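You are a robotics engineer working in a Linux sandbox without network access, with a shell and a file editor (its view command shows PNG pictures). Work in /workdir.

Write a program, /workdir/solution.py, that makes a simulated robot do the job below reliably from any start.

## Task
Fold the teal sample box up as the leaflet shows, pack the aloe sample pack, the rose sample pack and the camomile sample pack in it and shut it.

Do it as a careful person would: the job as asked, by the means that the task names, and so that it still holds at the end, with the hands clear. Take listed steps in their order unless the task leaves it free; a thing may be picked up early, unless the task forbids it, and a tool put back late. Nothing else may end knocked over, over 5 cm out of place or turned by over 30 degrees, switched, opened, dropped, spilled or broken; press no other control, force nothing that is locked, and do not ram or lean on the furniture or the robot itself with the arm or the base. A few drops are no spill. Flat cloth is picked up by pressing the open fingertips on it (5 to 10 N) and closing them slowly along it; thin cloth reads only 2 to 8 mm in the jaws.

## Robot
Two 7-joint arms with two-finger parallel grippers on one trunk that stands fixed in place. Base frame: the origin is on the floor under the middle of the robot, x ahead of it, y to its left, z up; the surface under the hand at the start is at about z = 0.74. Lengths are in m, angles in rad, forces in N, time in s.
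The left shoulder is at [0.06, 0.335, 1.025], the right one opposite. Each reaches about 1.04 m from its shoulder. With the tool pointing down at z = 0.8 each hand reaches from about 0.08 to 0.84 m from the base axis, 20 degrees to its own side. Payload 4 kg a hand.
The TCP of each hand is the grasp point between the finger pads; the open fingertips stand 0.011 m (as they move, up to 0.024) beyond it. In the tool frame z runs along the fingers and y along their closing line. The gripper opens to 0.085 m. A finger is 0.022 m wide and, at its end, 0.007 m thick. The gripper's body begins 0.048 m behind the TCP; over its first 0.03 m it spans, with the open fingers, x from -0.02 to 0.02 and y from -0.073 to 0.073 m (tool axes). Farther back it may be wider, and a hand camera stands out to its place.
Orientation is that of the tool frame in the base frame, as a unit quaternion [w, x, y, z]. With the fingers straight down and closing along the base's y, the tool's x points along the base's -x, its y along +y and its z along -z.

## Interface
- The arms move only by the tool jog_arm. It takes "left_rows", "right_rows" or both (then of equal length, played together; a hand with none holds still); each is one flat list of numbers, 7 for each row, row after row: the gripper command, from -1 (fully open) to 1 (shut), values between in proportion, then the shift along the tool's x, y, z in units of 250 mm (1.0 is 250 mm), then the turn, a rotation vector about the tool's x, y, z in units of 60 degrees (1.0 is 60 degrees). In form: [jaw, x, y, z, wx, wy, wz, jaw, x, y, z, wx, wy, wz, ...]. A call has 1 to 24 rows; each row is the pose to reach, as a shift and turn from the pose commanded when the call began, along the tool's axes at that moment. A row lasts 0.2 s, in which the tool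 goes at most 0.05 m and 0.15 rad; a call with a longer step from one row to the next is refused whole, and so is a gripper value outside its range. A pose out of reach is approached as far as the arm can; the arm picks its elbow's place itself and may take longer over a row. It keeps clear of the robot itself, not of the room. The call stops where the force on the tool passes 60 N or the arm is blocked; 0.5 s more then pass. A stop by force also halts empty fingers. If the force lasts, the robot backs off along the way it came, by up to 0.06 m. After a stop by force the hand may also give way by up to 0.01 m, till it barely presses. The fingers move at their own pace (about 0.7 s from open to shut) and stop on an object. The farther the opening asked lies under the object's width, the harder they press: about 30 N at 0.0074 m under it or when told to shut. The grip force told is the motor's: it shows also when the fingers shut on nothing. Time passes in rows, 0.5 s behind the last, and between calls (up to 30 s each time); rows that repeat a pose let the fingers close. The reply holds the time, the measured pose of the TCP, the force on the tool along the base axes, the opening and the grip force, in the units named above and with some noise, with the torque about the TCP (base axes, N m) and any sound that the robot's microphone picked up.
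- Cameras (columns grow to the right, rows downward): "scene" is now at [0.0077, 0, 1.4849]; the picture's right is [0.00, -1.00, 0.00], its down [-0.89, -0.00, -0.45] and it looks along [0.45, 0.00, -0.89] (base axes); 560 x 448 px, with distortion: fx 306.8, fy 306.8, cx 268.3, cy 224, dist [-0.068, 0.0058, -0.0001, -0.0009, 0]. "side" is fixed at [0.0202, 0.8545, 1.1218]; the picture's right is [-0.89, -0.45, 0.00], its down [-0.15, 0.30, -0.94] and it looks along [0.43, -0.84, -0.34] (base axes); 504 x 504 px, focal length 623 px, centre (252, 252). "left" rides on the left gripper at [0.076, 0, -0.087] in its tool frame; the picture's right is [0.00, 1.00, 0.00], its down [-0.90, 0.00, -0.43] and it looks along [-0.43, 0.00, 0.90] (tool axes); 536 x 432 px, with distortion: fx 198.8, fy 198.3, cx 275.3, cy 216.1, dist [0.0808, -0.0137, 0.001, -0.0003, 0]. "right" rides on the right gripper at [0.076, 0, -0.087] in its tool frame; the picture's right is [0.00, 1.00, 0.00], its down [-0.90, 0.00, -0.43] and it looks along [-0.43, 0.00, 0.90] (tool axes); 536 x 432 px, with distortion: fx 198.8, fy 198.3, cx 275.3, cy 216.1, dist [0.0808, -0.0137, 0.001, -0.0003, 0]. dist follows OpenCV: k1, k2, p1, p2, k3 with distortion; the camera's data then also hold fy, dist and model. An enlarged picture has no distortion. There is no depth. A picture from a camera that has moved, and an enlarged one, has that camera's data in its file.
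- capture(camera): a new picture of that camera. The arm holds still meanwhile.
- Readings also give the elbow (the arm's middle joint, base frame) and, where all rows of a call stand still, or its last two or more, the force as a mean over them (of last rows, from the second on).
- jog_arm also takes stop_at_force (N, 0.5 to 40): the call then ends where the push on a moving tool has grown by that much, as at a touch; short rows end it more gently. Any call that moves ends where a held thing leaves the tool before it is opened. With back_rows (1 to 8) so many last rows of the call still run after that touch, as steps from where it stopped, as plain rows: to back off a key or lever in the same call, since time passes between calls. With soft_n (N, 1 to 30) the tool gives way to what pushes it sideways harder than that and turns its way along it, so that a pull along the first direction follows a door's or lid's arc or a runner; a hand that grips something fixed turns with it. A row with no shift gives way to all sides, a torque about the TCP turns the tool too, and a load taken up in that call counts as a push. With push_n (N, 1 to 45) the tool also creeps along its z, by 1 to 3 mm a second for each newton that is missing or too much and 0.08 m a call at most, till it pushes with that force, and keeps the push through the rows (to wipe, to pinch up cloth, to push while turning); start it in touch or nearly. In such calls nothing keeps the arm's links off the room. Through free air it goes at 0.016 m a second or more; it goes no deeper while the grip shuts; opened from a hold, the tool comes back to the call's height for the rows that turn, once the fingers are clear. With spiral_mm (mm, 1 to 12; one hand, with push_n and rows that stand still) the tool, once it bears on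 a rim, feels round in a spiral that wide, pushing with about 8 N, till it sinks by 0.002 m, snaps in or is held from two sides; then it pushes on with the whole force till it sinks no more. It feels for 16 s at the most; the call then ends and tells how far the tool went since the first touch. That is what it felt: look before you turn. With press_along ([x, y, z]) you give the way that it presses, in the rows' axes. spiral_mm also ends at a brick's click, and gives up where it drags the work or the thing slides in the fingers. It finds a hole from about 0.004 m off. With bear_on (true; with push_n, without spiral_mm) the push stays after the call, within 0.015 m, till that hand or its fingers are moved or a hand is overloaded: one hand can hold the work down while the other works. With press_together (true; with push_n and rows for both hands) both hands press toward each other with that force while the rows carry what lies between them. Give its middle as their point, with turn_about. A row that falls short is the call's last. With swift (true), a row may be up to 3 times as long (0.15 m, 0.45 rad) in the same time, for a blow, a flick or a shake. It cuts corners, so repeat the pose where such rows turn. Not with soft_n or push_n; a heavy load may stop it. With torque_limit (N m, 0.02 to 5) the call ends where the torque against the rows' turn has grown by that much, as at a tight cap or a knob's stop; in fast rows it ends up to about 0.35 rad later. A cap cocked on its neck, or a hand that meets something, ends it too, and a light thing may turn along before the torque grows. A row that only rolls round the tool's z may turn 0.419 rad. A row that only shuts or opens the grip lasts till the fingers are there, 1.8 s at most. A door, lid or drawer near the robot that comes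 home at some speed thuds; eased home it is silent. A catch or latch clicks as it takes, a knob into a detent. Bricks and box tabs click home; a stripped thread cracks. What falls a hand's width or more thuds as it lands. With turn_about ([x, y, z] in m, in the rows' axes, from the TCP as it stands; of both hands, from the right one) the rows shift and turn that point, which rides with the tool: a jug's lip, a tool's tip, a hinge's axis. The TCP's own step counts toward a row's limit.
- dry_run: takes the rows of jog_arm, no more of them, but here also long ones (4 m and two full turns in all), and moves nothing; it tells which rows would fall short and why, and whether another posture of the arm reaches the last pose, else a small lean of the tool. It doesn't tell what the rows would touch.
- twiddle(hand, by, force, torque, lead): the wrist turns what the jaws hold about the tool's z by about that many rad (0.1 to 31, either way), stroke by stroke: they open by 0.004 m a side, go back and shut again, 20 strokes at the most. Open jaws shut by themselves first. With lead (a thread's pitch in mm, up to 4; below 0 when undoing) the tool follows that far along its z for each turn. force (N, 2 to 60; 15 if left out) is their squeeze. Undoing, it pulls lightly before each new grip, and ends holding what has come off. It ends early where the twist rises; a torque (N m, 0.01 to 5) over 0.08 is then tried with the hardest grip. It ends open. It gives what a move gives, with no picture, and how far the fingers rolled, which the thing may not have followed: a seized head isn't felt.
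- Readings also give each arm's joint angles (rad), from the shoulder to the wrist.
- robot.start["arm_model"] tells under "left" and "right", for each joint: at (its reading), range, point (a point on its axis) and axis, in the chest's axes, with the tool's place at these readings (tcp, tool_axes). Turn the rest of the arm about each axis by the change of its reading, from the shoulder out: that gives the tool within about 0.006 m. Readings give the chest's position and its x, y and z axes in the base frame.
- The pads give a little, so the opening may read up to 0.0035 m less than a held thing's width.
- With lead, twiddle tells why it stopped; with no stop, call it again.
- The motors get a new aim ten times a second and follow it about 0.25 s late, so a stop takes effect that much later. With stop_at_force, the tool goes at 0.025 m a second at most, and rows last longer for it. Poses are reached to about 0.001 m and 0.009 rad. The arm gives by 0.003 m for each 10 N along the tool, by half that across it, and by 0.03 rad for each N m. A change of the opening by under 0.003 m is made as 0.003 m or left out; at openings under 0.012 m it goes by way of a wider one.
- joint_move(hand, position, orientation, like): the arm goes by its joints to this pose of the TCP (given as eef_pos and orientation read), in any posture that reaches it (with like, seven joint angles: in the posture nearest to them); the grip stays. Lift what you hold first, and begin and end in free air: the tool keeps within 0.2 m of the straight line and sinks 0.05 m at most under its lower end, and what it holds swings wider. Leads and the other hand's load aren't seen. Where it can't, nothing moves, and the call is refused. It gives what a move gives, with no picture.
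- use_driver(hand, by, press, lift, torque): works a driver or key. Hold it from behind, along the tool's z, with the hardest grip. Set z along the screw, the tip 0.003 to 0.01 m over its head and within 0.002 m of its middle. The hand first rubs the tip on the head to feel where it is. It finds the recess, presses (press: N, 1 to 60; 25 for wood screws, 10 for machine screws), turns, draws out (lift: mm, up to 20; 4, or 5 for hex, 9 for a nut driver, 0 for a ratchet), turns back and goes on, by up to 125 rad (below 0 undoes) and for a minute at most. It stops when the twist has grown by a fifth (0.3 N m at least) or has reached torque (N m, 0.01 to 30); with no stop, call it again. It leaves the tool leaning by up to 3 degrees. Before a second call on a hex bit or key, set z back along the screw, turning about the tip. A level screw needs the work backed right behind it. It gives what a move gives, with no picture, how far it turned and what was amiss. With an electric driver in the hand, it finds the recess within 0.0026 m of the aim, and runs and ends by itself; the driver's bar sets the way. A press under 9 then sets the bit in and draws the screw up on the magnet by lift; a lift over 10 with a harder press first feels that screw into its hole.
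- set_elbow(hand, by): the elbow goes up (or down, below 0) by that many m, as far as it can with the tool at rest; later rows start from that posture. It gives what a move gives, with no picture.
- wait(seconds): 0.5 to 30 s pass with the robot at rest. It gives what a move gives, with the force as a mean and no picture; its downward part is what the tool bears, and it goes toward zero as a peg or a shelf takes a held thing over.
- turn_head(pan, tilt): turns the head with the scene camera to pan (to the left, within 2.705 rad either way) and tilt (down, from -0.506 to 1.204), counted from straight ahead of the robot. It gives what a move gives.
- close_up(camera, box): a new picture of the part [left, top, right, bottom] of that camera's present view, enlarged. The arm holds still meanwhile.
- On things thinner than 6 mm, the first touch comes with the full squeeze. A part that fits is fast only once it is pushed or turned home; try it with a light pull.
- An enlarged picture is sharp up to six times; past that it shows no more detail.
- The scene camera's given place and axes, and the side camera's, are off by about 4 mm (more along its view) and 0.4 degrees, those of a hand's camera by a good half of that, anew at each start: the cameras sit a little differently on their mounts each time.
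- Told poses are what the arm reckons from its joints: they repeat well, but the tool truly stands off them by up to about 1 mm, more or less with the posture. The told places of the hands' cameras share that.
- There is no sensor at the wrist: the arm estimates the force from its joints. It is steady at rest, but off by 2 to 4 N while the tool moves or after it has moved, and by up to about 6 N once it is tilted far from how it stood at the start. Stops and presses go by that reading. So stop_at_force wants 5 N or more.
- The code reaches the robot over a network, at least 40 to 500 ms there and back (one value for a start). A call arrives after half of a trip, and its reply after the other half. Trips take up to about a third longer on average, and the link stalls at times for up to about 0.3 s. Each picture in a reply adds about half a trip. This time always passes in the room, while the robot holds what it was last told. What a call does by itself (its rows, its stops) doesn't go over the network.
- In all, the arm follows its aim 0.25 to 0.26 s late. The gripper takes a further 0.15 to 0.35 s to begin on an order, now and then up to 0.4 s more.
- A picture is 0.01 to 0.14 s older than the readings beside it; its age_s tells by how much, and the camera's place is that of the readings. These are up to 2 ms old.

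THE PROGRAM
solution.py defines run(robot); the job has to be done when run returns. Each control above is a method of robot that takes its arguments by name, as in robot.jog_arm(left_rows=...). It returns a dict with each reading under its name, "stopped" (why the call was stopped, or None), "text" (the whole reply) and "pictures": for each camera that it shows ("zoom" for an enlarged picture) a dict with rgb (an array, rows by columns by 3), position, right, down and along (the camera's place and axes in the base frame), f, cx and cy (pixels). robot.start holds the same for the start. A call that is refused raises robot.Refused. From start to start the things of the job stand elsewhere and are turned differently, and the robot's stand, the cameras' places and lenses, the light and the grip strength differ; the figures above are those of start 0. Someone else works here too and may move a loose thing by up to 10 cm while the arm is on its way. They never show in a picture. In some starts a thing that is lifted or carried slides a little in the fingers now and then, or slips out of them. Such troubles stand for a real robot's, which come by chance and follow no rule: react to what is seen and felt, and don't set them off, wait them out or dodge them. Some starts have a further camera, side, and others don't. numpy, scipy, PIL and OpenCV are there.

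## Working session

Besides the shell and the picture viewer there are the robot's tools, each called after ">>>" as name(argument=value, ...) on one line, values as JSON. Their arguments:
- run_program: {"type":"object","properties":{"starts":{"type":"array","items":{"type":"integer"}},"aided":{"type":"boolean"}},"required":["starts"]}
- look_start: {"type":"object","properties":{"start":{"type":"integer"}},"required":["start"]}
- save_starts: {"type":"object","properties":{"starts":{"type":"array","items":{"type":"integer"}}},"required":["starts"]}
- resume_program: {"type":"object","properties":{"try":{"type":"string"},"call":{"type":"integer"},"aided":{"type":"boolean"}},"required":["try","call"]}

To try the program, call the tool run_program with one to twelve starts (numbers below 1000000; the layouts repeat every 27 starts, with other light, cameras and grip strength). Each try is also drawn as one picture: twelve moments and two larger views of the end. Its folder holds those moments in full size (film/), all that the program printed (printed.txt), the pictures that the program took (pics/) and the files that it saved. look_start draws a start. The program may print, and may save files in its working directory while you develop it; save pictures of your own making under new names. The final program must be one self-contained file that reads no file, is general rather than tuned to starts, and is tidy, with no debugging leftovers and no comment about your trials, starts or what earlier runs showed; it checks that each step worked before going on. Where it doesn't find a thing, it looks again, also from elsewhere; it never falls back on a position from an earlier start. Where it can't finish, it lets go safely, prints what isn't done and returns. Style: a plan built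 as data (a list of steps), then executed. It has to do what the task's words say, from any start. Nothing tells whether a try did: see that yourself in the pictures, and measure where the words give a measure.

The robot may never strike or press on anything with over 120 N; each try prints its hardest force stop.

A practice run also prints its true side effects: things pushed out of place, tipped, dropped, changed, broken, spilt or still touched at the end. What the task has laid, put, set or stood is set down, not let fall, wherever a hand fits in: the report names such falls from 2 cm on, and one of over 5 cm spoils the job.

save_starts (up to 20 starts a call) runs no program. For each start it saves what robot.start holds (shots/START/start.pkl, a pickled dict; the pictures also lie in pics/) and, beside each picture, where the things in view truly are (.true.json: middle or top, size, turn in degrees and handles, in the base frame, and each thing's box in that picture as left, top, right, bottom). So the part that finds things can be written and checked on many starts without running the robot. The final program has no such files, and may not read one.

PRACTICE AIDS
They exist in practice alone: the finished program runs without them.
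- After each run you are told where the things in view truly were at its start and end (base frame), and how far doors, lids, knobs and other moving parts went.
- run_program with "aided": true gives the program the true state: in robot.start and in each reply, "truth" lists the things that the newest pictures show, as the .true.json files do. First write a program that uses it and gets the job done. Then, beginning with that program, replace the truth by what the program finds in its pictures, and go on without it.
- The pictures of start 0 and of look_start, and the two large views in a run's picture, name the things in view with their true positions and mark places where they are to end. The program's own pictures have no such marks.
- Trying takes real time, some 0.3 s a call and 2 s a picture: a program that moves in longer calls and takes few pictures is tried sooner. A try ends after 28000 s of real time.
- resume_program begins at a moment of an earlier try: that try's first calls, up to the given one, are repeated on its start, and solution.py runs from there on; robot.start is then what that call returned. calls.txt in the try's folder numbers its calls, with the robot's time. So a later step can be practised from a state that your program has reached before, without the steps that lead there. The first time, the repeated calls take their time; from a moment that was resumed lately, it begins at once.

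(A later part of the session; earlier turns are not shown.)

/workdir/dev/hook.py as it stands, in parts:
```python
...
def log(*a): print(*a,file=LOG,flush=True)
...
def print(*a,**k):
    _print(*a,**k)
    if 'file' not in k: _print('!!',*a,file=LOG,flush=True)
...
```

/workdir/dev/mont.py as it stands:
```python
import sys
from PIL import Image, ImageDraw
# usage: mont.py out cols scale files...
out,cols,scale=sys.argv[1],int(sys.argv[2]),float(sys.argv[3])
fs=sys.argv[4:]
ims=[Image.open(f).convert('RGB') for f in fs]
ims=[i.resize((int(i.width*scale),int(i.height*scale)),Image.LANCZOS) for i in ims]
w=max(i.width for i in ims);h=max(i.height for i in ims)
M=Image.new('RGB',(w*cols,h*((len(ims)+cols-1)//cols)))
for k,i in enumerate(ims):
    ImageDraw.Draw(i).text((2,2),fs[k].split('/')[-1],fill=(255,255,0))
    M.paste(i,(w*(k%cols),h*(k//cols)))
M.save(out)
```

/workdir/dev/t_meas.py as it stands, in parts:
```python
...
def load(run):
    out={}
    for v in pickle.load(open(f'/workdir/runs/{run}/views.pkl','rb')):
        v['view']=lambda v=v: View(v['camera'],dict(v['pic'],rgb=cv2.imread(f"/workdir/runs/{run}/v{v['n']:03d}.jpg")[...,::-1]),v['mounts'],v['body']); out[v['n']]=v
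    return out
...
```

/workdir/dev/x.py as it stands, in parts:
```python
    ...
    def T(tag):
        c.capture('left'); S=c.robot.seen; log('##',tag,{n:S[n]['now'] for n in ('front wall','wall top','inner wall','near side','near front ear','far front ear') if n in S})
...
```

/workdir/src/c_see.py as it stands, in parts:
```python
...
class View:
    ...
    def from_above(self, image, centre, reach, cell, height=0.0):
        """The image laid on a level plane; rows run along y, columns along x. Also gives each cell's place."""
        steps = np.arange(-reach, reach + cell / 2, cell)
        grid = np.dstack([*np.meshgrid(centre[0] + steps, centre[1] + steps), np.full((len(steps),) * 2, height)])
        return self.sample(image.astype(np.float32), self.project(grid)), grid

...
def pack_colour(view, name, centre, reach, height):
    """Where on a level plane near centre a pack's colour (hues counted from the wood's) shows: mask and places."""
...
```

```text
truly, at the end (base frame, m): teal sample box middle [0.432, 0.121, 0.741], turned 0.0 degrees; aloe sample pack middle [0.404, 0.084, 0.754]; teal sample box inside top [0.432, 0.122, 0.743], turned 0.0 degrees; rose sample pack middle [0.403, 0.16, 0.754]; camomile sample pack middle [0.489, 0.124, 0.754]; teal sample box wall top middle [0.432, 0.037, 0.791], turned to 88.5 degrees (shut 90.0, open 0.0); teal sample box front wall middle [0.432, 0.034, 0.766], turned to 89.4 degrees (shut 90.0, open 0.0); teal sample box inner wall middle [0.432, 0.041, 0.767], turned to 90.6 degrees (shut 90.0, open 0.0); teal sample box lid flap middle [0.432, 0.045, 0.767], turned to 86.1 degrees (shut 90.0, open 0.0); teal sample box back wall middle [0.431, 0.208, 0.766], turned to 87.5 degrees (shut 90.0, open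 0.0); teal sample box right front ear middle [0.504, 0.037, 0.766], turned to 89.6 degrees (shut 90.0, open 0.0); teal sample box left front ear middle [0.359, 0.037, 0.766], turned to 89.6 degrees (shut 90.0, open 0.0); teal sample box left back ear middle [0.357, 0.204, 0.766], turned to 89.4 degrees (shut 90.0, open 0.0); teal sample box right back ear middle [0.505, 0.204, 0.766], turned to 89.4 degrees (shut 90.0, open 0.0); teal sample box lid middle [0.432, 0.128, 0.789], turned to 93.6 degrees (shut 90.0, open 0.0); teal sample box right lid wing middle [0.528, 0.125, 0.77], turned to 90.4 degrees (shut 90.0, open 0.0)
truly, parts that move: teal sample box inner wall turns from 90 (shut) to 0 (open) degrees: -0 at the start, -0 to 108 on the way, 90.6 at the end; teal sample box wall top turns from 90 (shut) to 0 (open) degrees: -0 at the start, -0 to 98.7 on the way, 88.5 at the end; teal sample box front wall turns from 90 (shut) to 0 (open) degrees: -0 at the start, -0 to 90.5 on the way, 89.4 at the end; teal sample box back wall turns from 90 (shut) to 0 (open) degrees: -0 at the start, -0 to 90.6 on the way, 87.5 at the end; teal sample box left side turns from 90 (shut) to 0 (open) degrees: 0 at the start, 0 to 153.1 on the way, 90 at the end; teal sample box right side turns from 90 (shut) to 0 (open) degrees: 0 at the start, 0 to 153.6 on the way, 90 at the end; teal sample box left front ear turns from 90 (shut) to 0 (open) degrees: -0 at the start, -52.6 to 127.6 on the way, 89.6 at the end; teal sample box left back ear turns from 90 (shut) to 0 (open) degrees: 0 at the start, -52.6 to 137.9 on the way, 89.4 at the end
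Not right yet: fold the near side up
done to 21

start 982: the program ran to its end; ended at 571 s after 272 calls; force stops 0; side effects: none; picture: runs/047_start982/film.png
truly, at the start (base frame, m): teal sample box middle [0.459, 0.157, 0.741], turned 8.0 degrees; aloe sample pack middle [0.339, -0.076, 0.752], turned -74.0 degrees; teal sample box inside top [0.459, 0.159, 0.743], turned 8.0 degrees; rose sample pack middle [0.46, -0.123, 0.752], turned -87.0 degrees; camomile sample pack middle [0.55, -0.11, 0.752], turned -88.0 degrees; teal sample box back wall middle [0.444, 0.268, 0.741], turned to -0.0 degrees (shut 90.0, open 0.0); teal sample box right back ear middle [0.569, 0.284, 0.741], turned to 0.0 degrees (shut 90.0, open 0.0); teal sample box right side middle [0.584, 0.174, 0.741], turned to 0.0 degrees (shut 90.0, open 0.0); teal sample box lid middle [0.43, 0.373, 0.741], turned to 0.0 degrees (shut 90.0, open 0.0); teal sample box right lid wing middle [0.545, 0.391, 0.741], turned to 0.0 degrees (shut 90.0, open 0.0); teal sample box left back ear middle [0.319, 0.251, 0.741], turned to 0.0 degrees (shut 90.0, open 0.0); teal sample box left side middle [0.334, 0.141, 0.741], turned to 0.0 degrees (shut 90.0, open 0.0); teal sample box inner wall middle [0.481, -0.008, 0.741], turned to -0.0 degrees (shut 90.0, open 0.0); teal sample box left lid wing middle [0.315, 0.361, 0.741], turned to 0.0 degrees (shut 90.0, open 0.0); teal sample box front wall middle [0.474, 0.047, 0.741], turned to -0.0 degrees (shut 90.0, open 0.0); sample box leaflet middle [0.748, 0.133, 0.873], turned -104.0 degrees
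truly, at the end (base frame, m): teal sample box middle [0.432, 0.122, 0.741], turned 0.0 degrees; aloe sample pack middle [0.405, 0.089, 0.754]; teal sample box inside top [0.432, 0.124, 0.743], turned 0.0 degrees; rose sample pack middle [0.403, 0.164, 0.754]; camomile sample pack middle [0.49, 0.127, 0.754]; teal sample box wall top middle [0.431, 0.039, 0.791], turned to 87.0 degrees (shut 90.0, open 0.0); teal sample box front wall middle [0.431, 0.035, 0.766], turned to 89.4 degrees (shut 90.0, open 0.0); teal sample box inner wall middle [0.431, 0.043, 0.767], turned to 92.1 degrees (shut 90.0, open 0.0); teal sample box lid flap middle [0.432, 0.047, 0.768], turned to 86.3 degrees (shut 90.0, open 0.0); teal sample box back wall middle [0.433, 0.21, 0.766], turned to 87.5 degrees (shut 90.0, open 0.0); teal sample box left front ear middle [0.359, 0.039, 0.766], turned to 89.6 degrees (shut 90.0, open 0.0); teal sample box right front ear middle [0.504, 0.038, 0.766], turned to 89.6 degrees (shut 90.0, open 0.0); teal sample box left back ear middle [0.359, 0.206, 0.766], turned to 89.4 degrees (shut 90.0, open 0.0); teal sample box right back ear middle [0.507, 0.205, 0.766], turned to 89.4 degrees (shut 90.0, open 0.0); teal sample box lid middle [0.432, 0.129, 0.789], turned to 93.4 degrees (shut 90.0, open 0.0); teal sample box left lid wing middle [0.336, 0.127, 0.77], turned to 92.6 degrees (shut 90.0, open 0.0)
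truly, parts that move: teal sample box back wall turns from 90 (shut) to 0 (open) degrees: -0 at the start, -0 to 90.6 on the way, 87.5 at the end; teal sample box right back ear turns from 90 (shut) to 0 (open) degrees: 0 at the start, -45.3 to 153.2 on the way, 89.4 at the end; teal sample box right side turns from 90 (shut) to 0 (open) degrees: 0 at the start, 0 to 151.3 on the way, 89.9 at the end; teal sample box lid turns from 90 (shut) to 0 (open) degrees: 0 at the start, -2.4 to 93.4 on the way, 93.4 at the end; teal sample box right lid wing turns from 90 (shut) to 0 (open) degrees: 0 at the start, 0 to 161.3 on the way, 91.7 at the end; teal sample box left back ear turns from 90 (shut) to 0 (open) degrees: 0 at the start, -57.2 to 136.1 on the way, 89.4 at the end; teal sample box left side turns from 90 (shut) to 0 (open) degrees: 0 at the start, 0 to 154.4 on the way, 89.9 at the end; teal sample box inner wall turns from 90 (shut) to 0 (open) degrees: -0 at the start, -0 to 108.7 on the way, 92.1 at the end
Not right yet: fold the near side up
done to 21

start 1013: the program ran to its end; ended at 505 s after 277 calls; force stops 0; side effects: none; picture: runs/047_start1013/film.png
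truly, at the start (base frame, m): teal sample box middle [0.54, 0.194, 0.741], turned -27.0 degrees; aloe sample pack middle [0.368, -0.053, 0.752], turned -93.0 degrees; teal sample box inside top [0.541, 0.196, 0.743], turned -27.0 degrees; rose sample pack middle [0.476, -0.107, 0.752], turned -107.0 degrees; camomile sample pack middle [0.593, -0.13, 0.752], turned -102.0 degrees; teal sample box left side middle [0.428, 0.252, 0.741], turned to 0.0 degrees (shut 90.0, open 0.0); teal sample box front wall middle [0.49, 0.095, 0.741], turned to -0.0 degrees (shut 90.0, open 0.0); teal sample box back wall middle [0.591, 0.293, 0.741], turned to -0.0 degrees (shut 90.0, open 0.0); teal sample box left front ear middle [0.377, 0.152, 0.741], turned to -0.0 degrees (shut 90.0, open 0.0); teal sample box left back ear middle [0.479, 0.35, 0.741], turned to 0.0 degrees (shut 90.0, open 0.0); teal sample box wall top middle [0.477, 0.07, 0.741], turned to -0.0 degrees (shut 90.0, open 0.0); teal sample box right side middle [0.653, 0.137, 0.741], turned to 0.0 degrees (shut 90.0, open 0.0); teal sample box inner wall middle [0.465, 0.046, 0.741], turned to -0.0 degrees (shut 90.0, open 0.0); teal sample box right front ear middle [0.601, 0.037, 0.741], turned to -0.0 degrees (shut 90.0, open 0.0); teal sample box right back ear middle [0.703, 0.236, 0.741], turned to 0.0 degrees (shut 90.0, open 0.0); teal sample box lid middle [0.639, 0.388, 0.741], turned to 0.0 degrees (shut 90.0, open 0.0)
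truly, at the end (base frame, m): teal sample box middle [0.438, 0.133, 0.741], turned -2.0 degrees; aloe sample pack middle [0.412, 0.101, 0.754]; teal sample box inside top [0.438, 0.135, 0.743], turned -2.0 degrees; rose sample pack middle [0.413, 0.177, 0.754]; camomile sample pack middle [0.496, 0.135, 0.754]; teal sample box wall top middle [0.436, 0.05, 0.791], turned to 85.4 degrees (shut 90.0, open 0.0); teal sample box front wall middle [0.436, 0.046, 0.766], turned to 89.4 degrees (shut 90.0, open 0.0); teal sample box inner wall middle [0.436, 0.054, 0.767], turned to 93.7 degrees (shut 90.0, open 0.0); teal sample box lid flap middle [0.436, 0.058, 0.77], turned to 86.8 degrees (shut 90.0, open 0.0); teal sample box back wall middle [0.441, 0.221, 0.766], turned to 87.4 degrees (shut 90.0, open 0.0); teal sample box left front ear middle [0.363, 0.052, 0.766], turned to 89.6 degrees (shut 90.0, open 0.0); teal sample box right front ear middle [0.508, 0.048, 0.766], turned to 89.6 degrees (shut 90.0, open 0.0); teal sample box left back ear middle [0.367, 0.219, 0.766], turned to 89.4 degrees (shut 90.0, open 0.0); teal sample box right back ear middle [0.515, 0.214, 0.766], turned to 89.4 degrees (shut 90.0, open 0.0); teal sample box lid middle [0.439, 0.14, 0.79], turned to 92.8 degrees (shut 90.0, open 0.0); teal sample box left lid wing middle [0.342, 0.14, 0.771], turned to 92.7 degrees (shut 90.0, open 0.0)
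truly, parts that move: teal sample box left side turns from 90 (shut) to 0 (open) degrees: 0 at the start, 0 to 150.9 on the way, 89.5 at the end; teal sample box front wall turns from 90 (shut) to 0 (open) degrees: -0 at the start, -0 to 90.5 on the way, 89.4 at the end; teal sample box back wall turns from 90 (shut) to 0 (open) degrees: -0 at the start, -0 to 90.6 on the way, 87.4 at the end; teal sample box left front ear turns from 90 (shut) to 0 (open) degrees: -0 at the start, -44.7 to 125.9 on the way, 89.6 at the end; teal sample box left back ear turns from 90 (shut) to 0 (open) degrees: 0 at the start, -44.7 to 137.2 on the way, 89.4 at the end; teal sample box wall top turns from 90 (shut) to 0 (open) degrees: -0 at the start, -0 to 98.3 on the way, 85.4 at the end; teal sample box right side turns from 90 (shut) to 0 (open) degrees: 0 at the start, 0 to 150.7 on the way, 89.8 at the end; teal sample box inner wall turns from 90 (shut) to 0 (open) degrees: -0 at the start, -0 to 109 on the way, 93.7 at the end
Not right yet: fold the near side up
done to 21

start 1046: the program ran to its end; ended at 476 s after 249 calls; force stops 0; side effects: none; picture: runs/047_start1046/film.png
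truly, at the start (base frame, m): teal sample box middle [0.571, 0.116, 0.741], turned -23.0 degrees; aloe sample pack middle [0.476, -0.241, 0.752], turned -92.0 degrees; teal sample box inside top [0.572, 0.118, 0.743], turned -23.0 degrees; rose sample pack middle [0.561, -0.184, 0.752], turned -96.0 degrees; camomile sample pack middle [0.726, -0.132, 0.752], turned -76.0 degrees; teal sample box left side middle [0.455, 0.166, 0.741], turned to 0.0 degrees (shut 90.0, open 0.0); teal sample box left front ear middle [0.411, 0.063, 0.741], turned to -0.0 degrees (shut 90.0, open 0.0); teal sample box left back ear middle [0.499, 0.268, 0.741], turned to 0.0 degrees (shut 90.0, open 0.0); teal sample box front wall middle [0.527, 0.014, 0.741], turned to -0.0 degrees (shut 90.0, open 0.0); teal sample box back wall middle [0.615, 0.219, 0.741], turned to -0.0 degrees (shut 90.0, open 0.0); teal sample box inner wall middle [0.506, -0.037, 0.741], turned to -0.0 degrees (shut 90.0, open 0.0); teal sample box wall top middle [0.517, -0.012, 0.741], turned to -0.0 degrees (shut 90.0, open 0.0); teal sample box left lid wing middle [0.552, 0.365, 0.741], turned to 0.0 degrees (shut 90.0, open 0.0); teal sample box lid middle [0.657, 0.316, 0.741], turned to 0.0 degrees (shut 90.0, open 0.0); teal sample box right side middle [0.687, 0.067, 0.741], turned to 0.0 degrees (shut 90.0, open 0.0); teal sample box right front ear middle [0.643, -0.037, 0.741], turned to -0.0 degrees (shut 90.0, open 0.0)
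truly, at the end (base frame, m): teal sample box middle [0.483, 0.124, 0.741], turned 0.0 degrees; aloe sample pack middle [0.458, 0.091, 0.754]; teal sample box inside top [0.483, 0.126, 0.743], turned 0.0 degrees; rose sample pack middle [0.457, 0.166, 0.754]; camomile sample pack middle [0.539, 0.129, 0.754]; teal sample box wall top middle [0.483, 0.041, 0.791], turned to 87.9 degrees (shut 90.0, open 0.0); teal sample box front wall middle [0.483, 0.037, 0.766], turned to 89.4 degrees (shut 90.0, open 0.0); teal sample box inner wall middle [0.483, 0.045, 0.767], turned to 91.2 degrees (shut 90.0, open 0.0); teal sample box lid flap middle [0.483, 0.049, 0.767], turned to 86.2 degrees (shut 90.0, open 0.0); teal sample box back wall middle [0.483, 0.212, 0.766], turned to 87.5 degrees (shut 90.0, open 0.0); teal sample box right front ear middle [0.555, 0.041, 0.766], turned to 89.6 degrees (shut 90.0, open 0.0); teal sample box left front ear middle [0.41, 0.041, 0.766], turned to 89.6 degrees (shut 90.0, open 0.0); teal sample box right back ear middle [0.557, 0.208, 0.766], turned to 89.4 degrees (shut 90.0, open 0.0); teal sample box left back ear middle [0.409, 0.208, 0.766], turned to 89.4 degrees (shut 90.0, open 0.0); teal sample box lid middle [0.483, 0.131, 0.789], turned to 93.5 degrees (shut 90.0, open 0.0); teal sample box left lid wing middle [0.387, 0.129, 0.77], turned to 92.2 degrees (shut 90.0, open 0.0)
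truly, parts that move: teal sample box left side turns from 90 (shut) to 0 (open) degrees: 0 at the start, 0 to 151.1 on the way, 89.8 at the end; teal sample box left front ear turns from 90 (shut) to 0 (open) degrees: -0 at the start, -44.9 to 126.7 on the way, 89.6 at the end; teal sample box left back ear turns from 90 (shut) to 0 (open) degrees: 0 at the start, -44.9 to 151.3 on the way, 89.4 at the end; teal sample box front wall turns from 90 (shut) to 0 (open) degrees: -0 at the start, -0 to 90.6 on the way, 89.4 at the end; teal sample box back wall turns from 90 (shut) to 0 (open) degrees: -0 at the start, -0 to 90.6 on the way, 87.5 at the end; teal sample box inner wall turns from 90 (shut) to 0 (open) degrees: -0 at the start, -0 to 108.7 on the way, 91.2 at the end; teal sample box wall top turns from 90 (shut) to 0 (open) degrees: -0 at the start, -0 to 98.6 on the way, 87.9 at the end; teal sample box left lid wing turns from 90 (shut) to 0 (open) degrees: 0 at the start, 0 to 163.2 on the way, 92.2 at the end
done to 21

start 1075: the program ran to its end; ended at 554 s after 281 calls; force stops 0; side effects: none; picture: runs/047_start1075/film.png
truly, at the start (base frame, m): teal sample box middle [0.45, 0.157, 0.741], turned -21.0 degrees; aloe sample pack middle [0.315, -0.078, 0.752], turned -101.0 degrees; teal sample box inside top [0.451, 0.158, 0.743], turned -21.0 degrees; rose sample pack middle [0.437, -0.164, 0.752], turned -119.0 degrees; camomile sample pack middle [0.626, -0.06, 0.752], turned -82.0 degrees; teal sample box back wall middle [0.49, 0.261, 0.741], turned to -0.0 degrees (shut 90.0, open 0.0); teal sample box right front ear middle [0.528, 0.007, 0.741], turned to -0.0 degrees (shut 90.0, open 0.0); teal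 sample box lid middle [0.527, 0.36, 0.741], turned to 0.0 degrees (shut 90.0, open 0.0); teal sample box right back ear middle [0.607, 0.215, 0.741], turned to 0.0 degrees (shut 90.0, open 0.0); teal sample box left back ear middle [0.372, 0.305, 0.741], turned to 0.0 degrees (shut 90.0, open 0.0); teal sample box right side middle [0.568, 0.112, 0.741], turned to 0.0 degrees (shut 90.0, open 0.0); teal sample box left side middle [0.332, 0.201, 0.741], turned to 0.0 degrees (shut 90.0, open 0.0); teal sample box right lid wing middle [0.637, 0.322, 0.741], turned to 0.0 degrees (shut 90.0, open 0.0); teal sample box left lid wing middle [0.42, 0.404, 0.741], turned to 0.0 degrees (shut 90.0, open 0.0); teal sample box inner wall middle [0.391, 0.001, 0.741], turned to -0.0 degrees (shut 90.0, open 0.0); teal sample box wall top middle [0.401, 0.026, 0.741], turned to -0.0 degrees (shut 90.0, open 0.0)
truly, at the end (base frame, m): teal sample box middle [0.429, 0.122, 0.741], turned 0.0 degrees; aloe sample pack middle [0.402, 0.09, 0.754]; teal sample box inside top [0.429, 0.124, 0.743], turned 0.0 degrees; rose sample pack middle [0.399, 0.164, 0.754]; camomile sample pack middle [0.485, 0.127, 0.754]; teal sample box wall top middle [0.429, 0.038, 0.791], turned to 88.3 degrees (shut 90.0, open 0.0); teal sample box front wall middle [0.429, 0.035, 0.766], turned to 89.4 degrees (shut 90.0, open 0.0); teal sample box inner wall middle [0.429, 0.042, 0.767], turned to 90.9 degrees (shut 90.0, open 0.0); teal sample box lid flap middle [0.429, 0.047, 0.768], turned to 86.5 degrees (shut 90.0, open 0.0); teal sample box back wall middle [0.429, 0.21, 0.766], turned to 87.4 degrees (shut 90.0, open 0.0); teal sample box right front ear middle [0.501, 0.039, 0.766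], turned to 89.6 degrees (shut 90.0, open 0.0); teal sample box left front ear middle [0.356, 0.039, 0.766], turned to 89.6 degrees (shut 90.0, open 0.0); teal sample box left back ear middle [0.355, 0.205, 0.766], turned to 89.4 degrees (shut 90.0, open 0.0); teal sample box right back ear middle [0.503, 0.205, 0.766], turned to 89.4 degrees (shut 90.0, open 0.0); teal sample box lid middle [0.429, 0.129, 0.79], turned to 93.2 degrees (shut 90.0, open 0.0); teal sample box right lid wing middle [0.525, 0.126, 0.771], turned to 92.2 degrees (shut 90.0, open 0.0)
truly, parts that move: teal sample box back wall turns from 90 (shut) to 0 (open) degrees: -0 at the start, -0 to 90.6 on the way, 87.4 at the end; teal sample box right front ear turns from 90 (shut) to 0 (open) degrees: -0 at the start, -55.4 to 125.6 on the way, 89.6 at the end; teal sample box lid turns from 90 (shut) to 0 (open) degrees: 0 at the start, -2.4 to 93.2 on the way, 93.2 at the end; teal sample box right back ear turns from 90 (shut) to 0 (open) degrees: 0 at the start, -55.3 to 150.8 on the way, 89.4 at the end; teal sample box left back ear turns from 90 (shut) to 0 (open) degrees: 0 at the start, -51 to 136.5 on the way, 89.4 at the end; teal sample box right side turns from 90 (shut) to 0 (open) degrees: 0 at the start, 0 to 154 on the way, 89.8 at the end; teal sample box left side turns from 90 (shut) to 0 (open) degrees: 0 at the start, 0 to 152.7 on the way, 89.8 at the end; teal sample box right lid wing turns from 90 (shut) to 0 (open) degrees: 0 at the start, -0.1 to 153.2 on the way, 92.2 at the end
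Not right yet: fold the near side up
done to 21

start 1104: the program ran to its end; ended at 554 s after 262 calls; force stops 0; side effects: none; picture: runs/047_start1104/film.png
truly, at the start (base frame, m): teal sample box middle [0.353, 0.048, 0.741], turned -26.0 degrees; aloe sample pack middle [0.264, -0.233, 0.752], turned -111.0 degrees; teal sample box inside top [0.354, 0.05, 0.743], turned -26.0 degrees; rose sample pack middle [0.405, -0.225, 0.752], turned -88.0 degrees; camomile sample pack middle [0.534, -0.215, 0.752], turned -108.0 degrees; teal sample box back wall middle [0.401, 0.148, 0.741], turned to -0.0 degrees (shut 90.0, open 0.0); teal sample box right side middle [0.467, -0.006, 0.741], turned to 0.0 degrees (shut 90.0, open 0.0); teal sample box front wall middle [0.305, -0.052, 0.741], turned to -0.0 degrees (shut 90.0, open 0.0); teal sample box left side middle [0.239, 0.102, 0.741], turned to 0.0 degrees (shut 90.0, open 0.0); teal sample box right back ear middle [0.514, 0.094, 0.741], turned to 0.0 degrees (shut 90.0, open 0.0); teal sample box wall top middle [0.293, -0.078, 0.741], turned to -0.0 degrees (shut 90.0, open 0.0); teal sample box right front ear middle [0.418, -0.108, 0.741], turned to -0.0 degrees (shut 90.0, open 0.0); teal sample box left back ear middle [0.287, 0.202, 0.741], turned to 0.0 degrees (shut 90.0, open 0.0); teal sample box inner wall middle [0.281, -0.102, 0.741], turned to -0.0 degrees (shut 90.0, open 0.0); teal sample box left front ear middle [0.191, 0.001, 0.741], turned to -0.0 degrees (shut 90.0, open 0.0); teal sample box lid middle [0.447, 0.244, 0.741], turned to 0.0 degrees (shut 90.0, open 0.0)
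truly, at the end (base frame, m): teal sample box middle [0.434, 0.12, 0.741], turned -1.0 degrees; aloe sample pack middle [0.415, 0.084, 0.754]; teal sample box inside top [0.434, 0.122, 0.743], turned -1.0 degrees; rose sample pack middle [0.412, 0.16, 0.754]; camomile sample pack middle [0.494, 0.12, 0.754]; teal sample box wall top middle [0.432, 0.036, 0.791], turned to 87.7 degrees (shut 90.0, open 0.0); teal sample box front wall middle [0.432, 0.033, 0.766], turned to 89.4 degrees (shut 90.0, open 0.0); teal sample box inner wall middle [0.432, 0.04, 0.767], turned to 91.5 degrees (shut 90.0, open 0.0); teal sample box lid flap middle [0.432, 0.045, 0.767], turned to 86.1 degrees (shut 90.0, open 0.0); teal sample box back wall middle [0.435, 0.207, 0.766], turned to 87.5 degrees (shut 90.0, open 0.0); teal sample box right front ear middle [0.504, 0.035, 0.766], turned to 89.6 degrees (shut 90.0, open 0.0); teal sample box left front ear middle [0.36, 0.038, 0.766], turned to 89.6 degrees (shut 90.0, open 0.0); teal sample box left back ear middle [0.361, 0.205, 0.766], turned to 89.4 degrees (shut 90.0, open 0.0); teal sample box right back ear middle [0.509, 0.202, 0.766], turned to 89.4 degrees (shut 90.0, open 0.0); teal sample box lid middle [0.434, 0.127, 0.789], turned to 93.6 degrees (shut 90.0, open 0.0); teal sample box right lid wing middle [0.53, 0.122, 0.77], turned to 90.9 degrees (shut 90.0, open 0.0)
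truly, parts that move: teal sample box back wall turns from 90 (shut) to 0 (open) degrees: -0 at the start, -0.1 to 90.6 on the way, 87.5 at the end; teal sample box right side turns from 90 (shut) to 0 (open) degrees: 0 at the start, 0 to 153.4 on the way, 89.8 at the end; teal sample box front wall turns from 90 (shut) to 0 (open) degrees: -0 at the start, -0 to 90.5 on the way, 89.4 at the end; teal sample box left side turns from 90 (shut) to 0 (open) degrees: 0 at the start, 0 to 152.6 on the way, 89.9 at the end; teal sample box right back ear turns from 90 (shut) to 0 (open) degrees: 0 at the start, -53.1 to 153 on the way, 89.4 at the end; teal sample box wall top turns from 90 (shut) to 0 (open) degrees: -0 at the start, -0 to 98.7 on the way, 87.7 at the end; teal sample box right front ear turns from 90 (shut) to 0 (open) degrees: -0 at the start, -53.2 to 125.7 on the way, 89.6 at the end; teal sample box left back ear turns from 90 (shut) to 0 (open) degrees: 0 at the start, -50.4 to 151 on the way, 89.4 at the end
done to 21

start 1132: the program ran to its end; ended at 582 s after 364 calls; force stops 0; side effects: none; picture: runs/047_start1132/film.png
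truly, at the start (base frame, m): teal sample box middle [0.425, 0.104, 0.741], turned 27.0 degrees; aloe sample pack middle [0.274, -0.19, 0.752], turned -69.0 degrees; teal sample box inside top [0.424, 0.106, 0.743], turned 27.0 degrees; rose sample pack middle [0.404, -0.18, 0.752], turned -105.0 degrees; camomile sample pack middle [0.5, -0.196, 0.752], turned -95.0 degrees; teal sample box right side middle [0.537, 0.161, 0.741], turned to 0.0 degrees (shut 90.0, open 0.0); sample box leaflet middle [0.734, 0.118, 0.873], turned -93.0 degrees; teal sample box right front ear middle [0.588, 0.061, 0.741], turned to -0.0 degrees (shut 90.0, open 0.0); teal sample box front wall middle [0.475, 0.005, 0.741], turned to -0.0 degrees (shut 90.0, open 0.0); teal sample box wall top middle [0.488, -0.02, 0.741], turned to -0.0 degrees (shut 90.0, open 0.0); teal sample box right back ear middle [0.487, 0.26, 0.741], turned to 0.0 degrees (shut 90.0, open 0.0); teal sample box inner wall middle [0.5, -0.044, 0.741], turned to -0.0 degrees (shut 90.0, open 0.0); teal sample box back wall middle [0.374, 0.203, 0.741], turned to -0.0 degrees (shut 90.0, open 0.0); teal sample box left side middle [0.312, 0.047, 0.741], turned to 0.0 degrees (shut 90.0, open 0.0); teal sample box left front ear middle [0.363, -0.053, 0.741], turned to -0.0 degrees (shut 90.0, open 0.0); teal sample box right lid wing middle [0.428, 0.353, 0.741], turned to 0.0 degrees (shut 90.0, open 0.0)
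truly, at the end (base frame, m): teal sample box middle [0.429, 0.124, 0.741], turned 0.0 degrees; aloe sample pack middle [0.274, -0.19, 0.752], turned -69.0 degrees; teal sample box inside top [0.429, 0.126, 0.743], turned 0.0 degrees; rose sample pack middle [0.404, -0.18, 0.752], turned -105.0 degrees; camomile sample pack middle [0.5, -0.196, 0.752], turned -95.0 degrees; teal sample box lid flap middle [0.429, 0.388, 0.881], turned to 49.0 degrees (shut 90.0, open 0.0); teal sample box lid middle [0.429, 0.318, 0.815], turned to -0.5 degrees (shut 90.0, open 0.0); teal sample box right lid wing middle [0.526, 0.31, 0.833], turned to 88.8 degrees (shut 90.0, open 0.0); teal sample box left lid wing middle [0.332, 0.31, 0.833], turned to 90.4 degrees (shut 90.0, open 0.0); teal sample box wall top middle [0.428, 0.04, 0.791], turned to 89.5 degrees (shut 90.0, open 0.0); teal sample box front wall middle [0.428, 0.037, 0.766], turned to 89.4 degrees (shut 90.0, open 0.0); teal sample box inner wall middle [0.428, 0.044, 0.766], turned to 89.7 degrees (shut 90.0, open 0.0); teal sample box right front ear middle [0.501, 0.04, 0.766], turned to 89.6 degrees (shut 90.0, open 0.0); teal sample box left front ear middle [0.356, 0.041, 0.766], turned to 89.6 degrees (shut 90.0, open 0.0); teal sample box back wall middle [0.429, 0.231, 0.756], turned to 34.7 degrees (shut 90.0, open 0.0); teal sample box right back ear middle [0.503, 0.206, 0.766], turned to 92.0 degrees (shut 90.0, open 0.0)
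truly, parts that move: teal sample box right side turns from 90 (shut) to 0 (open) degrees: 0 at the start, 0 to 153.9 on the way, 89.9 at the end; teal sample box right front ear turns from 90 (shut) to 0 (open) degrees: -0 at the start, -54.8 to 126.9 on the way, 89.6 at the end; teal sample box front wall turns from 90 (shut) to 0 (open) degrees: -0 at the start, -0 to 90.6 on the way, 89.4 at the end; teal sample box wall top turns from 90 (shut) to 0 (open) degrees: -0 at the start, -0 to 98.6 on the way, 89.5 at the end; teal sample box right back ear turns from 90 (shut) to 0 (open) degrees: 0 at the start, -54.7 to 149.8 on the way, 92 at the end; teal sample box inner wall turns from 90 (shut) to 0 (open) degrees: -0 at the start, -0 to 108.7 on the way, 89.7 at the end; teal sample box back wall turns from 90 (shut) to 0 (open) degrees: -0 at the start, -0 to 35.1 on the way, 34.7 at the end; teal sample box left side turns from 90 (shut) to 0 (open) degrees: 0 at the start, 0 to 149.6 on the way, 89.8 at the end
Could not pack the camomile sample pack: the looks do not agree on where the camomile pack lies
Could not pack the camomile sample pack: the looks do not agree on where the camomile pack lies
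Could not pack the camomile sample pack: the looks do not agree on where the camomile pack lies
Could not pack the camomile sample pack: the looks do not agree on where the camomile pack lies
NOT DONE 18 pack the camomile sample pack
```

```bash
cd /workdir; rm -rf dev/src_047; cp -r src dev/src_047; awk '/^== 18/{p=1} p' runs/047_start1132/log.txt | grep -v "go#" | head -12 | cut -c1-170; awk '/^== 18/{p=1} p' runs/047_start1132/log.txt | grep "go#" | head -3 | cut -c1-30
```

```text
== 18 pack the camomile sample pack call 175 t 365
 look#177 [429.1 125.3  -0. ] off 0.8 [0.88] 
   pack camomile scene (array([ 496.5, -196.3]), 87, array([ 56.1, 100.6])) true None None
   pack camomile right None true None None
   pack camomile scene (array([ 496.3, -195.9]), 86, array([ 56.3, 100.2])) true None None
   pack camomile right None true None None
   pack camomile scene (array([ 496.3, -195.5]), 86, array([ 56.5, 100.2])) true None None
   pack camomile right None true None None
   pack camomile scene (array([ 496.5, -195.7]), 87, array([ 56.1, 101.5])) true None None
   pack camomile right None true None None
   pack camomile scene (array([ 496.4, -195.4]), 86, array([ 56.5, 100.2])) true None None
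   pack camomile right None true None None
  go#176 t369 l [ -1.6 376.4 2
  go#179 t373 l [ -1.1 377.  2
  go#181 t375 l [ -1.  376.9 2
```

```bash
cd /workdir && cat > /tmp/t6.py <<'E'
import sys; sys.path.insert(0,'/workdir/dev')
from t_meas import *
L=load('047_start1132')
v=[v for n,v in L.items() if n>176 and v['camera']=='right'][0]; V=v['view']()
print(v['n'],'wood hue',V.wood_hue)
c=np.array([500,-196.])
rgb,g=V.from_above(V.rgb,c,120,1.0,16); m,_=pack_colour(V,'camomile',c,120,16.)
h,_=V.from_above(V.hue,c,120,1.0,16); s,_=V.from_above(V.saturation,c,120,1.0,16)
inn=np.zeros(h.shape,bool); inn[75:165,100:140]=True
print('pack hue',np.percentile(h[inn&(s>.35)],[5,25,50,75,95]).round(1),'sat',np.percentile(s[inn],[5,25,50,75,95]).round(2))
out=np.zeros(h.shape,bool); out[60:200,160:230]=True
print('wood hue',np.percentile(h[out],[5,25,50,75,95]).round(1),'sat',np.percentile(s[out],[5,25,50,75,95]).round(2))
a=np.vstack([rgb[...,::-1],np.dstack([m*255]*3)]).astype(np.uint8)
b=np.zeros((482,536,3),np.uint8); b[:432]=V.rgb[...,::-1]
cv2.imwrite('/tmp/m.png',np.hstack([b,a]))
E
python3 /tmp/t6.py
```

```text
180 wood hue 19.38422
pack hue [63.4 65.  66.  67.  70.6] sat [0.17 0.43 0.55 0.57 0.62]
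wood hue [56.6 60.1 61.9 65.1 68.1] sat [0.16 0.19 0.2  0.22 0.25]
```

View /tmp/m.png

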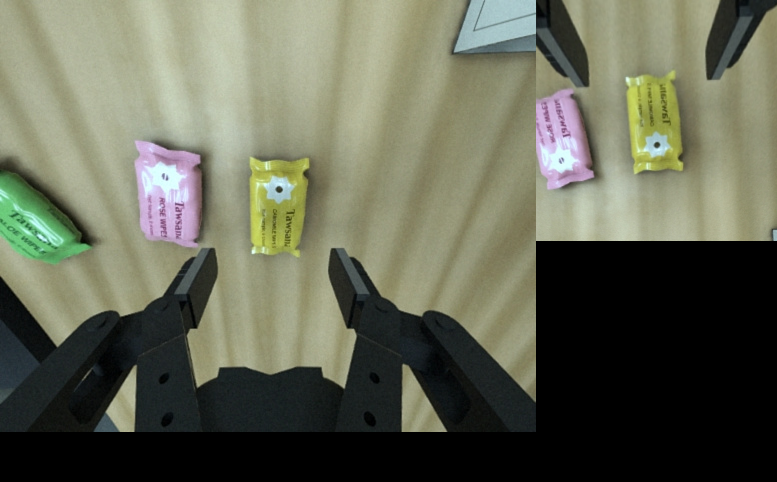

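```bash
cd /workdir && ls shots | tr '\n' ' '; ls shots/0 shots/0/pics 2>/dev/null | tr '\n' ' '; cat > /tmp/t7.py <<'E'
import glob,cv2,numpy as np,re
seen={}
for f in sorted(glob.glob('/workdir/runs/*/pics/000_scene.png'))+sorted(glob.glob('/workdir/shots/*/pics/*scene.png')):
    s=re.search(r'(?:start|shots/)(\d+)',f)[1]
    if s not in seen or 'shots' in f: seen[s]=f
rows=[]
for s,f in seen.items():
    for cam in('scene','left','right'):
        im=cv2.imread(f.replace('scene',cam))
        if im is None: continue
        im=cv2.GaussianBlur(im[...,::-1].astype(np.float32),(0,0),1.5)
        p=im.reshape(-1,3); p=p[p[:,1]>80]
        u=np.log(p[:,0]+1)-np.log(p[:,1]+1); w=np.log(p[:,2]+1)-np.log(p[:,1]+1)
        k=(u-w>0.12)&(u>-0.15)
        rows.append((s,cam,np.median(u[k]),np.median(w[k]),np.median(p[k,1]),k.sum()/im[...,0].size))
for cam in('scene','left','right'):
    R=[r for r in rows if r[1]==cam]; a=np.array([r[2:] for r in R]); print(cam,len(R),'\n',np.percentile(a,[0,5,50,95,100],axis=0).T.round(2))
    print([(r[0],round(float(r[2]),2),round(float(r[3]),2)) for r in sorted(R,key=lambda r:r[2]-r[3])[:4]])
import sys; sys.path.insert(0,'/workdir/dev')
import os
os.system('python3 /workdir/dev/mont.py /tmp/m.png 3 0.6 '+' '.join('/workdir/runs/047_start1132/'+x for x in ['pics/000_right.png','pics/000_left.png','pics/000_scene.png']+[os.path.relpath(f,'/workdir/runs/047_start1132') for f in sorted(glob.glob('/workdir/runs/047_start1132/pics/*right.png'))[1:3]+sorted(glob.glob('/workdir/runs/047_start1132/pics/*left.png'))[1:2]]))
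E
python3 /tmp/t7.py
```

```text
0 1 10 11 12 13 14 15 16 17 18 19 2 20 21 22 23 24 25 26 3 4 5 6 7 8 9 shots/0: pics start.pkl  shots/0/pics: 000_left.json 000_left.png 000_left.true.json 000_right.json 000_right.png 000_right.true.json 000_scene.json 000_scene.png 000_scene.true.json 000_side.json 000_side.png 000_side.true.json scene 61 
 [[ 7.0000e-02  8.0000e-02  1.4000e-01  1.9000e-01  2.2000e-01]
 [-3.8000e-01 -3.6000e-01 -3.2000e-01 -2.6000e-01 -1.5000e-01]
 [ 9.7260e+01  1.1093e+02  1.2764e+02  1.5414e+02  1.5769e+02]
 [ 3.0000e-01  3.2000e-01  4.1000e-01  6.0000e-01  6.9000e-01]]
[('1', 0.12, -0.15), ('444', 0.08, -0.21), ('12', 0.14, -0.24), ('867', 0.09, -0.29)]
left 61 
 [[ 1.3000e-01  1.5000e-01  1.8000e-01  2.3000e-01  2.7000e-01]
 [-3.9000e-01 -3.7000e-01 -3.1000e-01 -2.6000e-01 -2.4000e-01]
 [ 1.1485e+02  1.2747e+02  1.4794e+02  1.8173e+02  1.8633e+02]
 [ 2.7000e-01  3.0000e-01  4.0000e-01  4.9000e-01  6.0000e-01]]
[('895', 0.15, -0.26), ('15', 0.17, -0.24), ('557', 0.16, -0.25), ('12', 0.18, -0.24)]
right 61 
 [[-1.0000e-02  1.2000e-01  1.8000e-01  2.5000e-01  3.4000e-01]
 [-4.4000e-01 -3.8000e-01 -3.1000e-01 -2.4000e-01 -2.2000e-01]
 [ 1.0679e+02  1.1024e+02  1.3881e+02  1.7251e+02  2.4858e+02]
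 [ 5.0000e-01  5.2000e-01  5.8000e-01  6.4000e-01  6.6000e-01]]
[('1132', -0.01, -0.22), ('23', 0.02, -0.3), ('895', 0.12, -0.23), ('12', 0.16, -0.23)]
```

View /tmp/m.png

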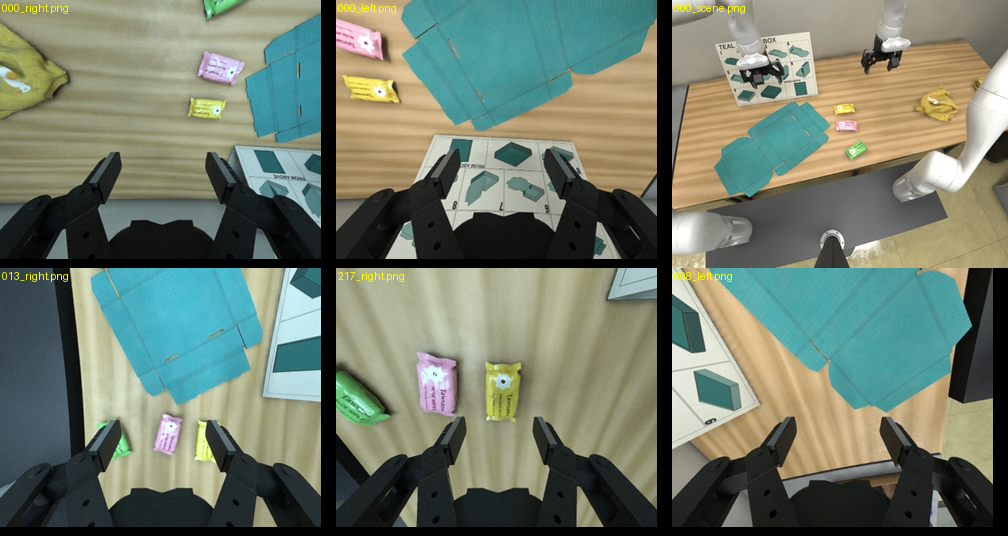

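>>> save_starts(starts=[5000,5001,5002,5003,5004,5005,5006,5007,5008,5009,5010,5011,5012,5013,5014,5015,5016,5017,5018,5019])

```text
shots/5000: start.pkl, pics/000_scene.true.json, pics/000_right.true.json, pics/000_left.true.json, pics/000_side.true.json
shots/5001: start.pkl, pics/000_scene.true.json, pics/000_right.true.json, pics/000_left.true.json, pics/000_side.true.json
shots/5002: start.pkl, pics/000_scene.true.json, pics/000_right.true.json, pics/000_left.true.json, pics/000_side.true.json
shots/5003: start.pkl, pics/000_scene.true.json, pics/000_right.true.json, pics/000_left.true.json, pics/000_side.true.json
shots/5004: start.pkl, pics/000_scene.true.json, pics/000_right.true.json, pics/000_left.true.json, pics/000_side.true.json
shots/5005: start.pkl, pics/000_scene.true.json, pics/000_right.true.json, pics/000_left.true.json, pics/000_side.true.json
shots/5006: start.pkl, pics/000_scene.true.json, pics/000_right.true.json, pics/000_left.true.json, pics/000_side.true.json
shots/5007: start.pkl, pics/000_scene.true.json, pics/000_right.true.json, pics/000_left.true.json, pics/000_side.true.json
shots/5008: start.pkl, pics/000_scene.true.json, pics/000_right.true.json, pics/000_left.true.json, pics/000_side.true.json
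shots/5009: start.pkl, pics/000_scene.true.json, pics/000_right.true.json, pics/000_left.true.json, pics/000_side.true.json
shots/5010: start.pkl, pics/000_scene.true.json, pics/000_right.true.json, pics/000_left.true.json, pics/000_side.true.json
shots/5011: start.pkl, pics/000_scene.true.json, pics/000_right.true.json, pics/000_left.true.json, pics/000_side.true.json
shots/5012: start.pkl, pics/000_scene.true.json, pics/000_right.true.json, pics/000_left.true.json, pics/000_side.true.json
shots/5013: start.pkl, pics/000_scene.true.json, pics/000_right.true.json, pics/000_left.true.json, pics/000_side.true.json
shots/5014: start.pkl, pics/000_scene.true.json, pics/000_right.true.json, pics/000_left.true.json, pics/000_side.true.json
shots/5015: start.pkl, pics/000_scene.true.json, pics/000_right.true.json, pics/000_left.true.json, pics/000_side.true.json
shots/5016: start.pkl, pics/000_scene.true.json, pics/000_right.true.json, pics/000_left.true.json, pics/000_side.true.json
shots/5017: start.pkl, pics/000_scene.true.json, pics/000_right.true.json, pics/000_left.true.json, pics/000_side.true.json
shots/5018: start.pkl, pics/000_scene.true.json, pics/000_right.true.json, pics/000_left.true.json, pics/000_side.true.json
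shots/5019: start.pkl, pics/000_scene.true.json, pics/000_right.true.json, pics/000_left.true.json, pics/000_side.true.json
```

>>> save_starts(starts=[5020,5021,5022,5023,5024,5025,5026,5027,5028,5029,5030,5031,5032,5033,5034,5035,5036,5037,5038,5039])

```text
shots/5020: start.pkl, pics/000_scene.true.json, pics/000_right.true.json, pics/000_left.true.json, pics/000_side.true.json
shots/5021: start.pkl, pics/000_scene.true.json, pics/000_right.true.json, pics/000_left.true.json, pics/000_side.true.json
shots/5022: start.pkl, pics/000_scene.true.json, pics/000_right.true.json, pics/000_left.true.json, pics/000_side.true.json
shots/5023: start.pkl, pics/000_scene.true.json, pics/000_right.true.json, pics/000_left.true.json, pics/000_side.true.json
shots/5024: start.pkl, pics/000_scene.true.json, pics/000_right.true.json, pics/000_left.true.json, pics/000_side.true.json
shots/5025: start.pkl, pics/000_scene.true.json, pics/000_right.true.json, pics/000_left.true.json, pics/000_side.true.json
shots/5026: start.pkl, pics/000_scene.true.json, pics/000_right.true.json, pics/000_left.true.json, pics/000_side.true.json
shots/5027: start.pkl, pics/000_scene.true.json, pics/000_right.true.json, pics/000_left.true.json, pics/000_side.true.json
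shots/5028: start.pkl, pics/000_scene.true.json, pics/000_right.true.json, pics/000_left.true.json, pics/000_side.true.json
shots/5029: start.pkl, pics/000_scene.true.json, pics/000_right.true.json, pics/000_left.true.json, pics/000_side.true.json
shots/5030: start.pkl, pics/000_scene.true.json, pics/000_right.true.json, pics/000_left.true.json, pics/000_side.true.json
shots/5031: start.pkl, pics/000_scene.true.json, pics/000_right.true.json, pics/000_left.true.json, pics/000_side.true.json
shots/5032: start.pkl, pics/000_scene.true.json, pics/000_right.true.json, pics/000_left.true.json, pics/000_side.true.json
shots/5033: start.pkl, pics/000_scene.true.json, pics/000_right.true.json, pics/000_left.true.json, pics/000_side.true.json
shots/5034: start.pkl, pics/000_scene.true.json, pics/000_right.true.json, pics/000_left.true.json, pics/000_side.true.json
shots/5035: start.pkl, pics/000_scene.true.json, pics/000_right.true.json, pics/000_left.true.json, pics/000_side.true.json
shots/5036: start.pkl, pics/000_scene.true.json, pics/000_right.true.json, pics/000_left.true.json, pics/000_side.true.json
shots/5037: start.pkl, pics/000_scene.true.json, pics/000_right.true.json, pics/000_left.true.json, pics/000_side.true.json
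shots/5038: start.pkl, pics/000_scene.true.json, pics/000_right.true.json, pics/000_left.true.json, pics/000_side.true.json
shots/5039: start.pkl, pics/000_scene.true.json, pics/000_right.true.json, pics/000_left.true.json, pics/000_side.true.json
```

>>> save_starts(starts=[5040,5041,5042,5043,5044,5045,5046,5047,5048,5049,5050,5051,5052,5053,5054,5055,5056,5057,5058,5059])

```text
shots/5040: start.pkl, pics/000_scene.true.json, pics/000_right.true.json, pics/000_left.true.json, pics/000_side.true.json
shots/5041: start.pkl, pics/000_scene.true.json, pics/000_right.true.json, pics/000_left.true.json, pics/000_side.true.json
shots/5042: start.pkl, pics/000_scene.true.json, pics/000_right.true.json, pics/000_left.true.json, pics/000_side.true.json
shots/5043: start.pkl, pics/000_scene.true.json, pics/000_right.true.json, pics/000_left.true.json, pics/000_side.true.json
shots/5044: start.pkl, pics/000_scene.true.json, pics/000_right.true.json, pics/000_left.true.json, pics/000_side.true.json
shots/5045: start.pkl, pics/000_scene.true.json, pics/000_right.true.json, pics/000_left.true.json, pics/000_side.true.json
shots/5046: start.pkl, pics/000_scene.true.json, pics/000_right.true.json, pics/000_left.true.json, pics/000_side.true.json
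shots/5047: start.pkl, pics/000_scene.true.json, pics/000_right.true.json, pics/000_left.true.json, pics/000_side.true.json
shots/5048: start.pkl, pics/000_scene.true.json, pics/000_right.true.json, pics/000_left.true.json, pics/000_side.true.json
shots/5049: start.pkl, pics/000_scene.true.json, pics/000_right.true.json, pics/000_left.true.json, pics/000_side.true.json
shots/5050: start.pkl, pics/000_scene.true.json, pics/000_right.true.json, pics/000_left.true.json, pics/000_side.true.json
shots/5051: start.pkl, pics/000_scene.true.json, pics/000_right.true.json, pics/000_left.true.json, pics/000_side.true.json
shots/5052: start.pkl, pics/000_scene.true.json, pics/000_right.true.json, pics/000_left.true.json, pics/000_side.true.json
shots/5053: start.pkl, pics/000_scene.true.json, pics/000_right.true.json, pics/000_left.true.json, pics/000_side.true.json
shots/5054: start.pkl, pics/000_scene.true.json, pics/000_right.true.json, pics/000_left.true.json, pics/000_side.true.json
shots/5055: start.pkl, pics/000_scene.true.json, pics/000_right.true.json, pics/000_left.true.json, pics/000_side.true.json
shots/5056: start.pkl, pics/000_scene.true.json, pics/000_right.true.json, pics/000_left.true.json, pics/000_side.true.json
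shots/5057: start.pkl, pics/000_scene.true.json, pics/000_right.true.json, pics/000_left.true.json, pics/000_side.true.json
shots/5058: start.pkl, pics/000_scene.true.json, pics/000_right.true.json, pics/000_left.true.json, pics/000_side.true.json
shots/5059: start.pkl, pics/000_scene.true.json, pics/000_right.true.json, pics/000_left.true.json, pics/000_side.true.json
```

>>> save_starts(starts=[5060,5061,5062,5063,5064,5065,5066,5067,5068,5069,5070,5071,5072,5073,5074,5075,5076,5077,5078,5079])

```text
shots/5060: start.pkl, pics/000_scene.true.json, pics/000_right.true.json, pics/000_left.true.json, pics/000_side.true.json
shots/5061: start.pkl, pics/000_scene.true.json, pics/000_right.true.json, pics/000_left.true.json, pics/000_side.true.json
shots/5062: start.pkl, pics/000_scene.true.json, pics/000_right.true.json, pics/000_left.true.json, pics/000_side.true.json
shots/5063: start.pkl, pics/000_scene.true.json, pics/000_right.true.json, pics/000_left.true.json, pics/000_side.true.json
shots/5064: start.pkl, pics/000_scene.true.json, pics/000_right.true.json, pics/000_left.true.json, pics/000_side.true.json
shots/5065: start.pkl, pics/000_scene.true.json, pics/000_right.true.json, pics/000_left.true.json, pics/000_side.true.json
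shots/5066: start.pkl, pics/000_scene.true.json, pics/000_right.true.json, pics/000_left.true.json, pics/000_side.true.json
shots/5067: start.pkl, pics/000_scene.true.json, pics/000_right.true.json, pics/000_left.true.json, pics/000_side.true.json
shots/5068: start.pkl, pics/000_scene.true.json, pics/000_right.true.json, pics/000_left.true.json, pics/000_side.true.json
shots/5069: start.pkl, pics/000_scene.true.json, pics/000_right.true.json, pics/000_left.true.json, pics/000_side.true.json
shots/5070: start.pkl, pics/000_scene.true.json, pics/000_right.true.json, pics/000_left.true.json, pics/000_side.true.json
shots/5071: start.pkl, pics/000_scene.true.json, pics/000_right.true.json, pics/000_left.true.json, pics/000_side.true.json
shots/5072: start.pkl, pics/000_scene.true.json, pics/000_right.true.json, pics/000_left.true.json, pics/000_side.true.json
shots/5073: start.pkl, pics/000_scene.true.json, pics/000_right.true.json, pics/000_left.true.json, pics/000_side.true.json
shots/5074: start.pkl, pics/000_scene.true.json, pics/000_right.true.json, pics/000_left.true.json, pics/000_side.true.json
shots/5075: start.pkl, pics/000_scene.true.json, pics/000_right.true.json, pics/000_left.true.json, pics/000_side.true.json
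shots/5076: start.pkl, pics/000_scene.true.json, pics/000_right.true.json, pics/000_left.true.json, pics/000_side.true.json
shots/5077: start.pkl, pics/000_scene.true.json, pics/000_right.true.json, pics/000_left.true.json, pics/000_side.true.json
shots/5078: start.pkl, pics/000_scene.true.json, pics/000_right.true.json, pics/000_left.true.json, pics/000_side.true.json
shots/5079: start.pkl, pics/000_scene.true.json, pics/000_right.true.json, pics/000_left.true.json, pics/000_side.true.json
```

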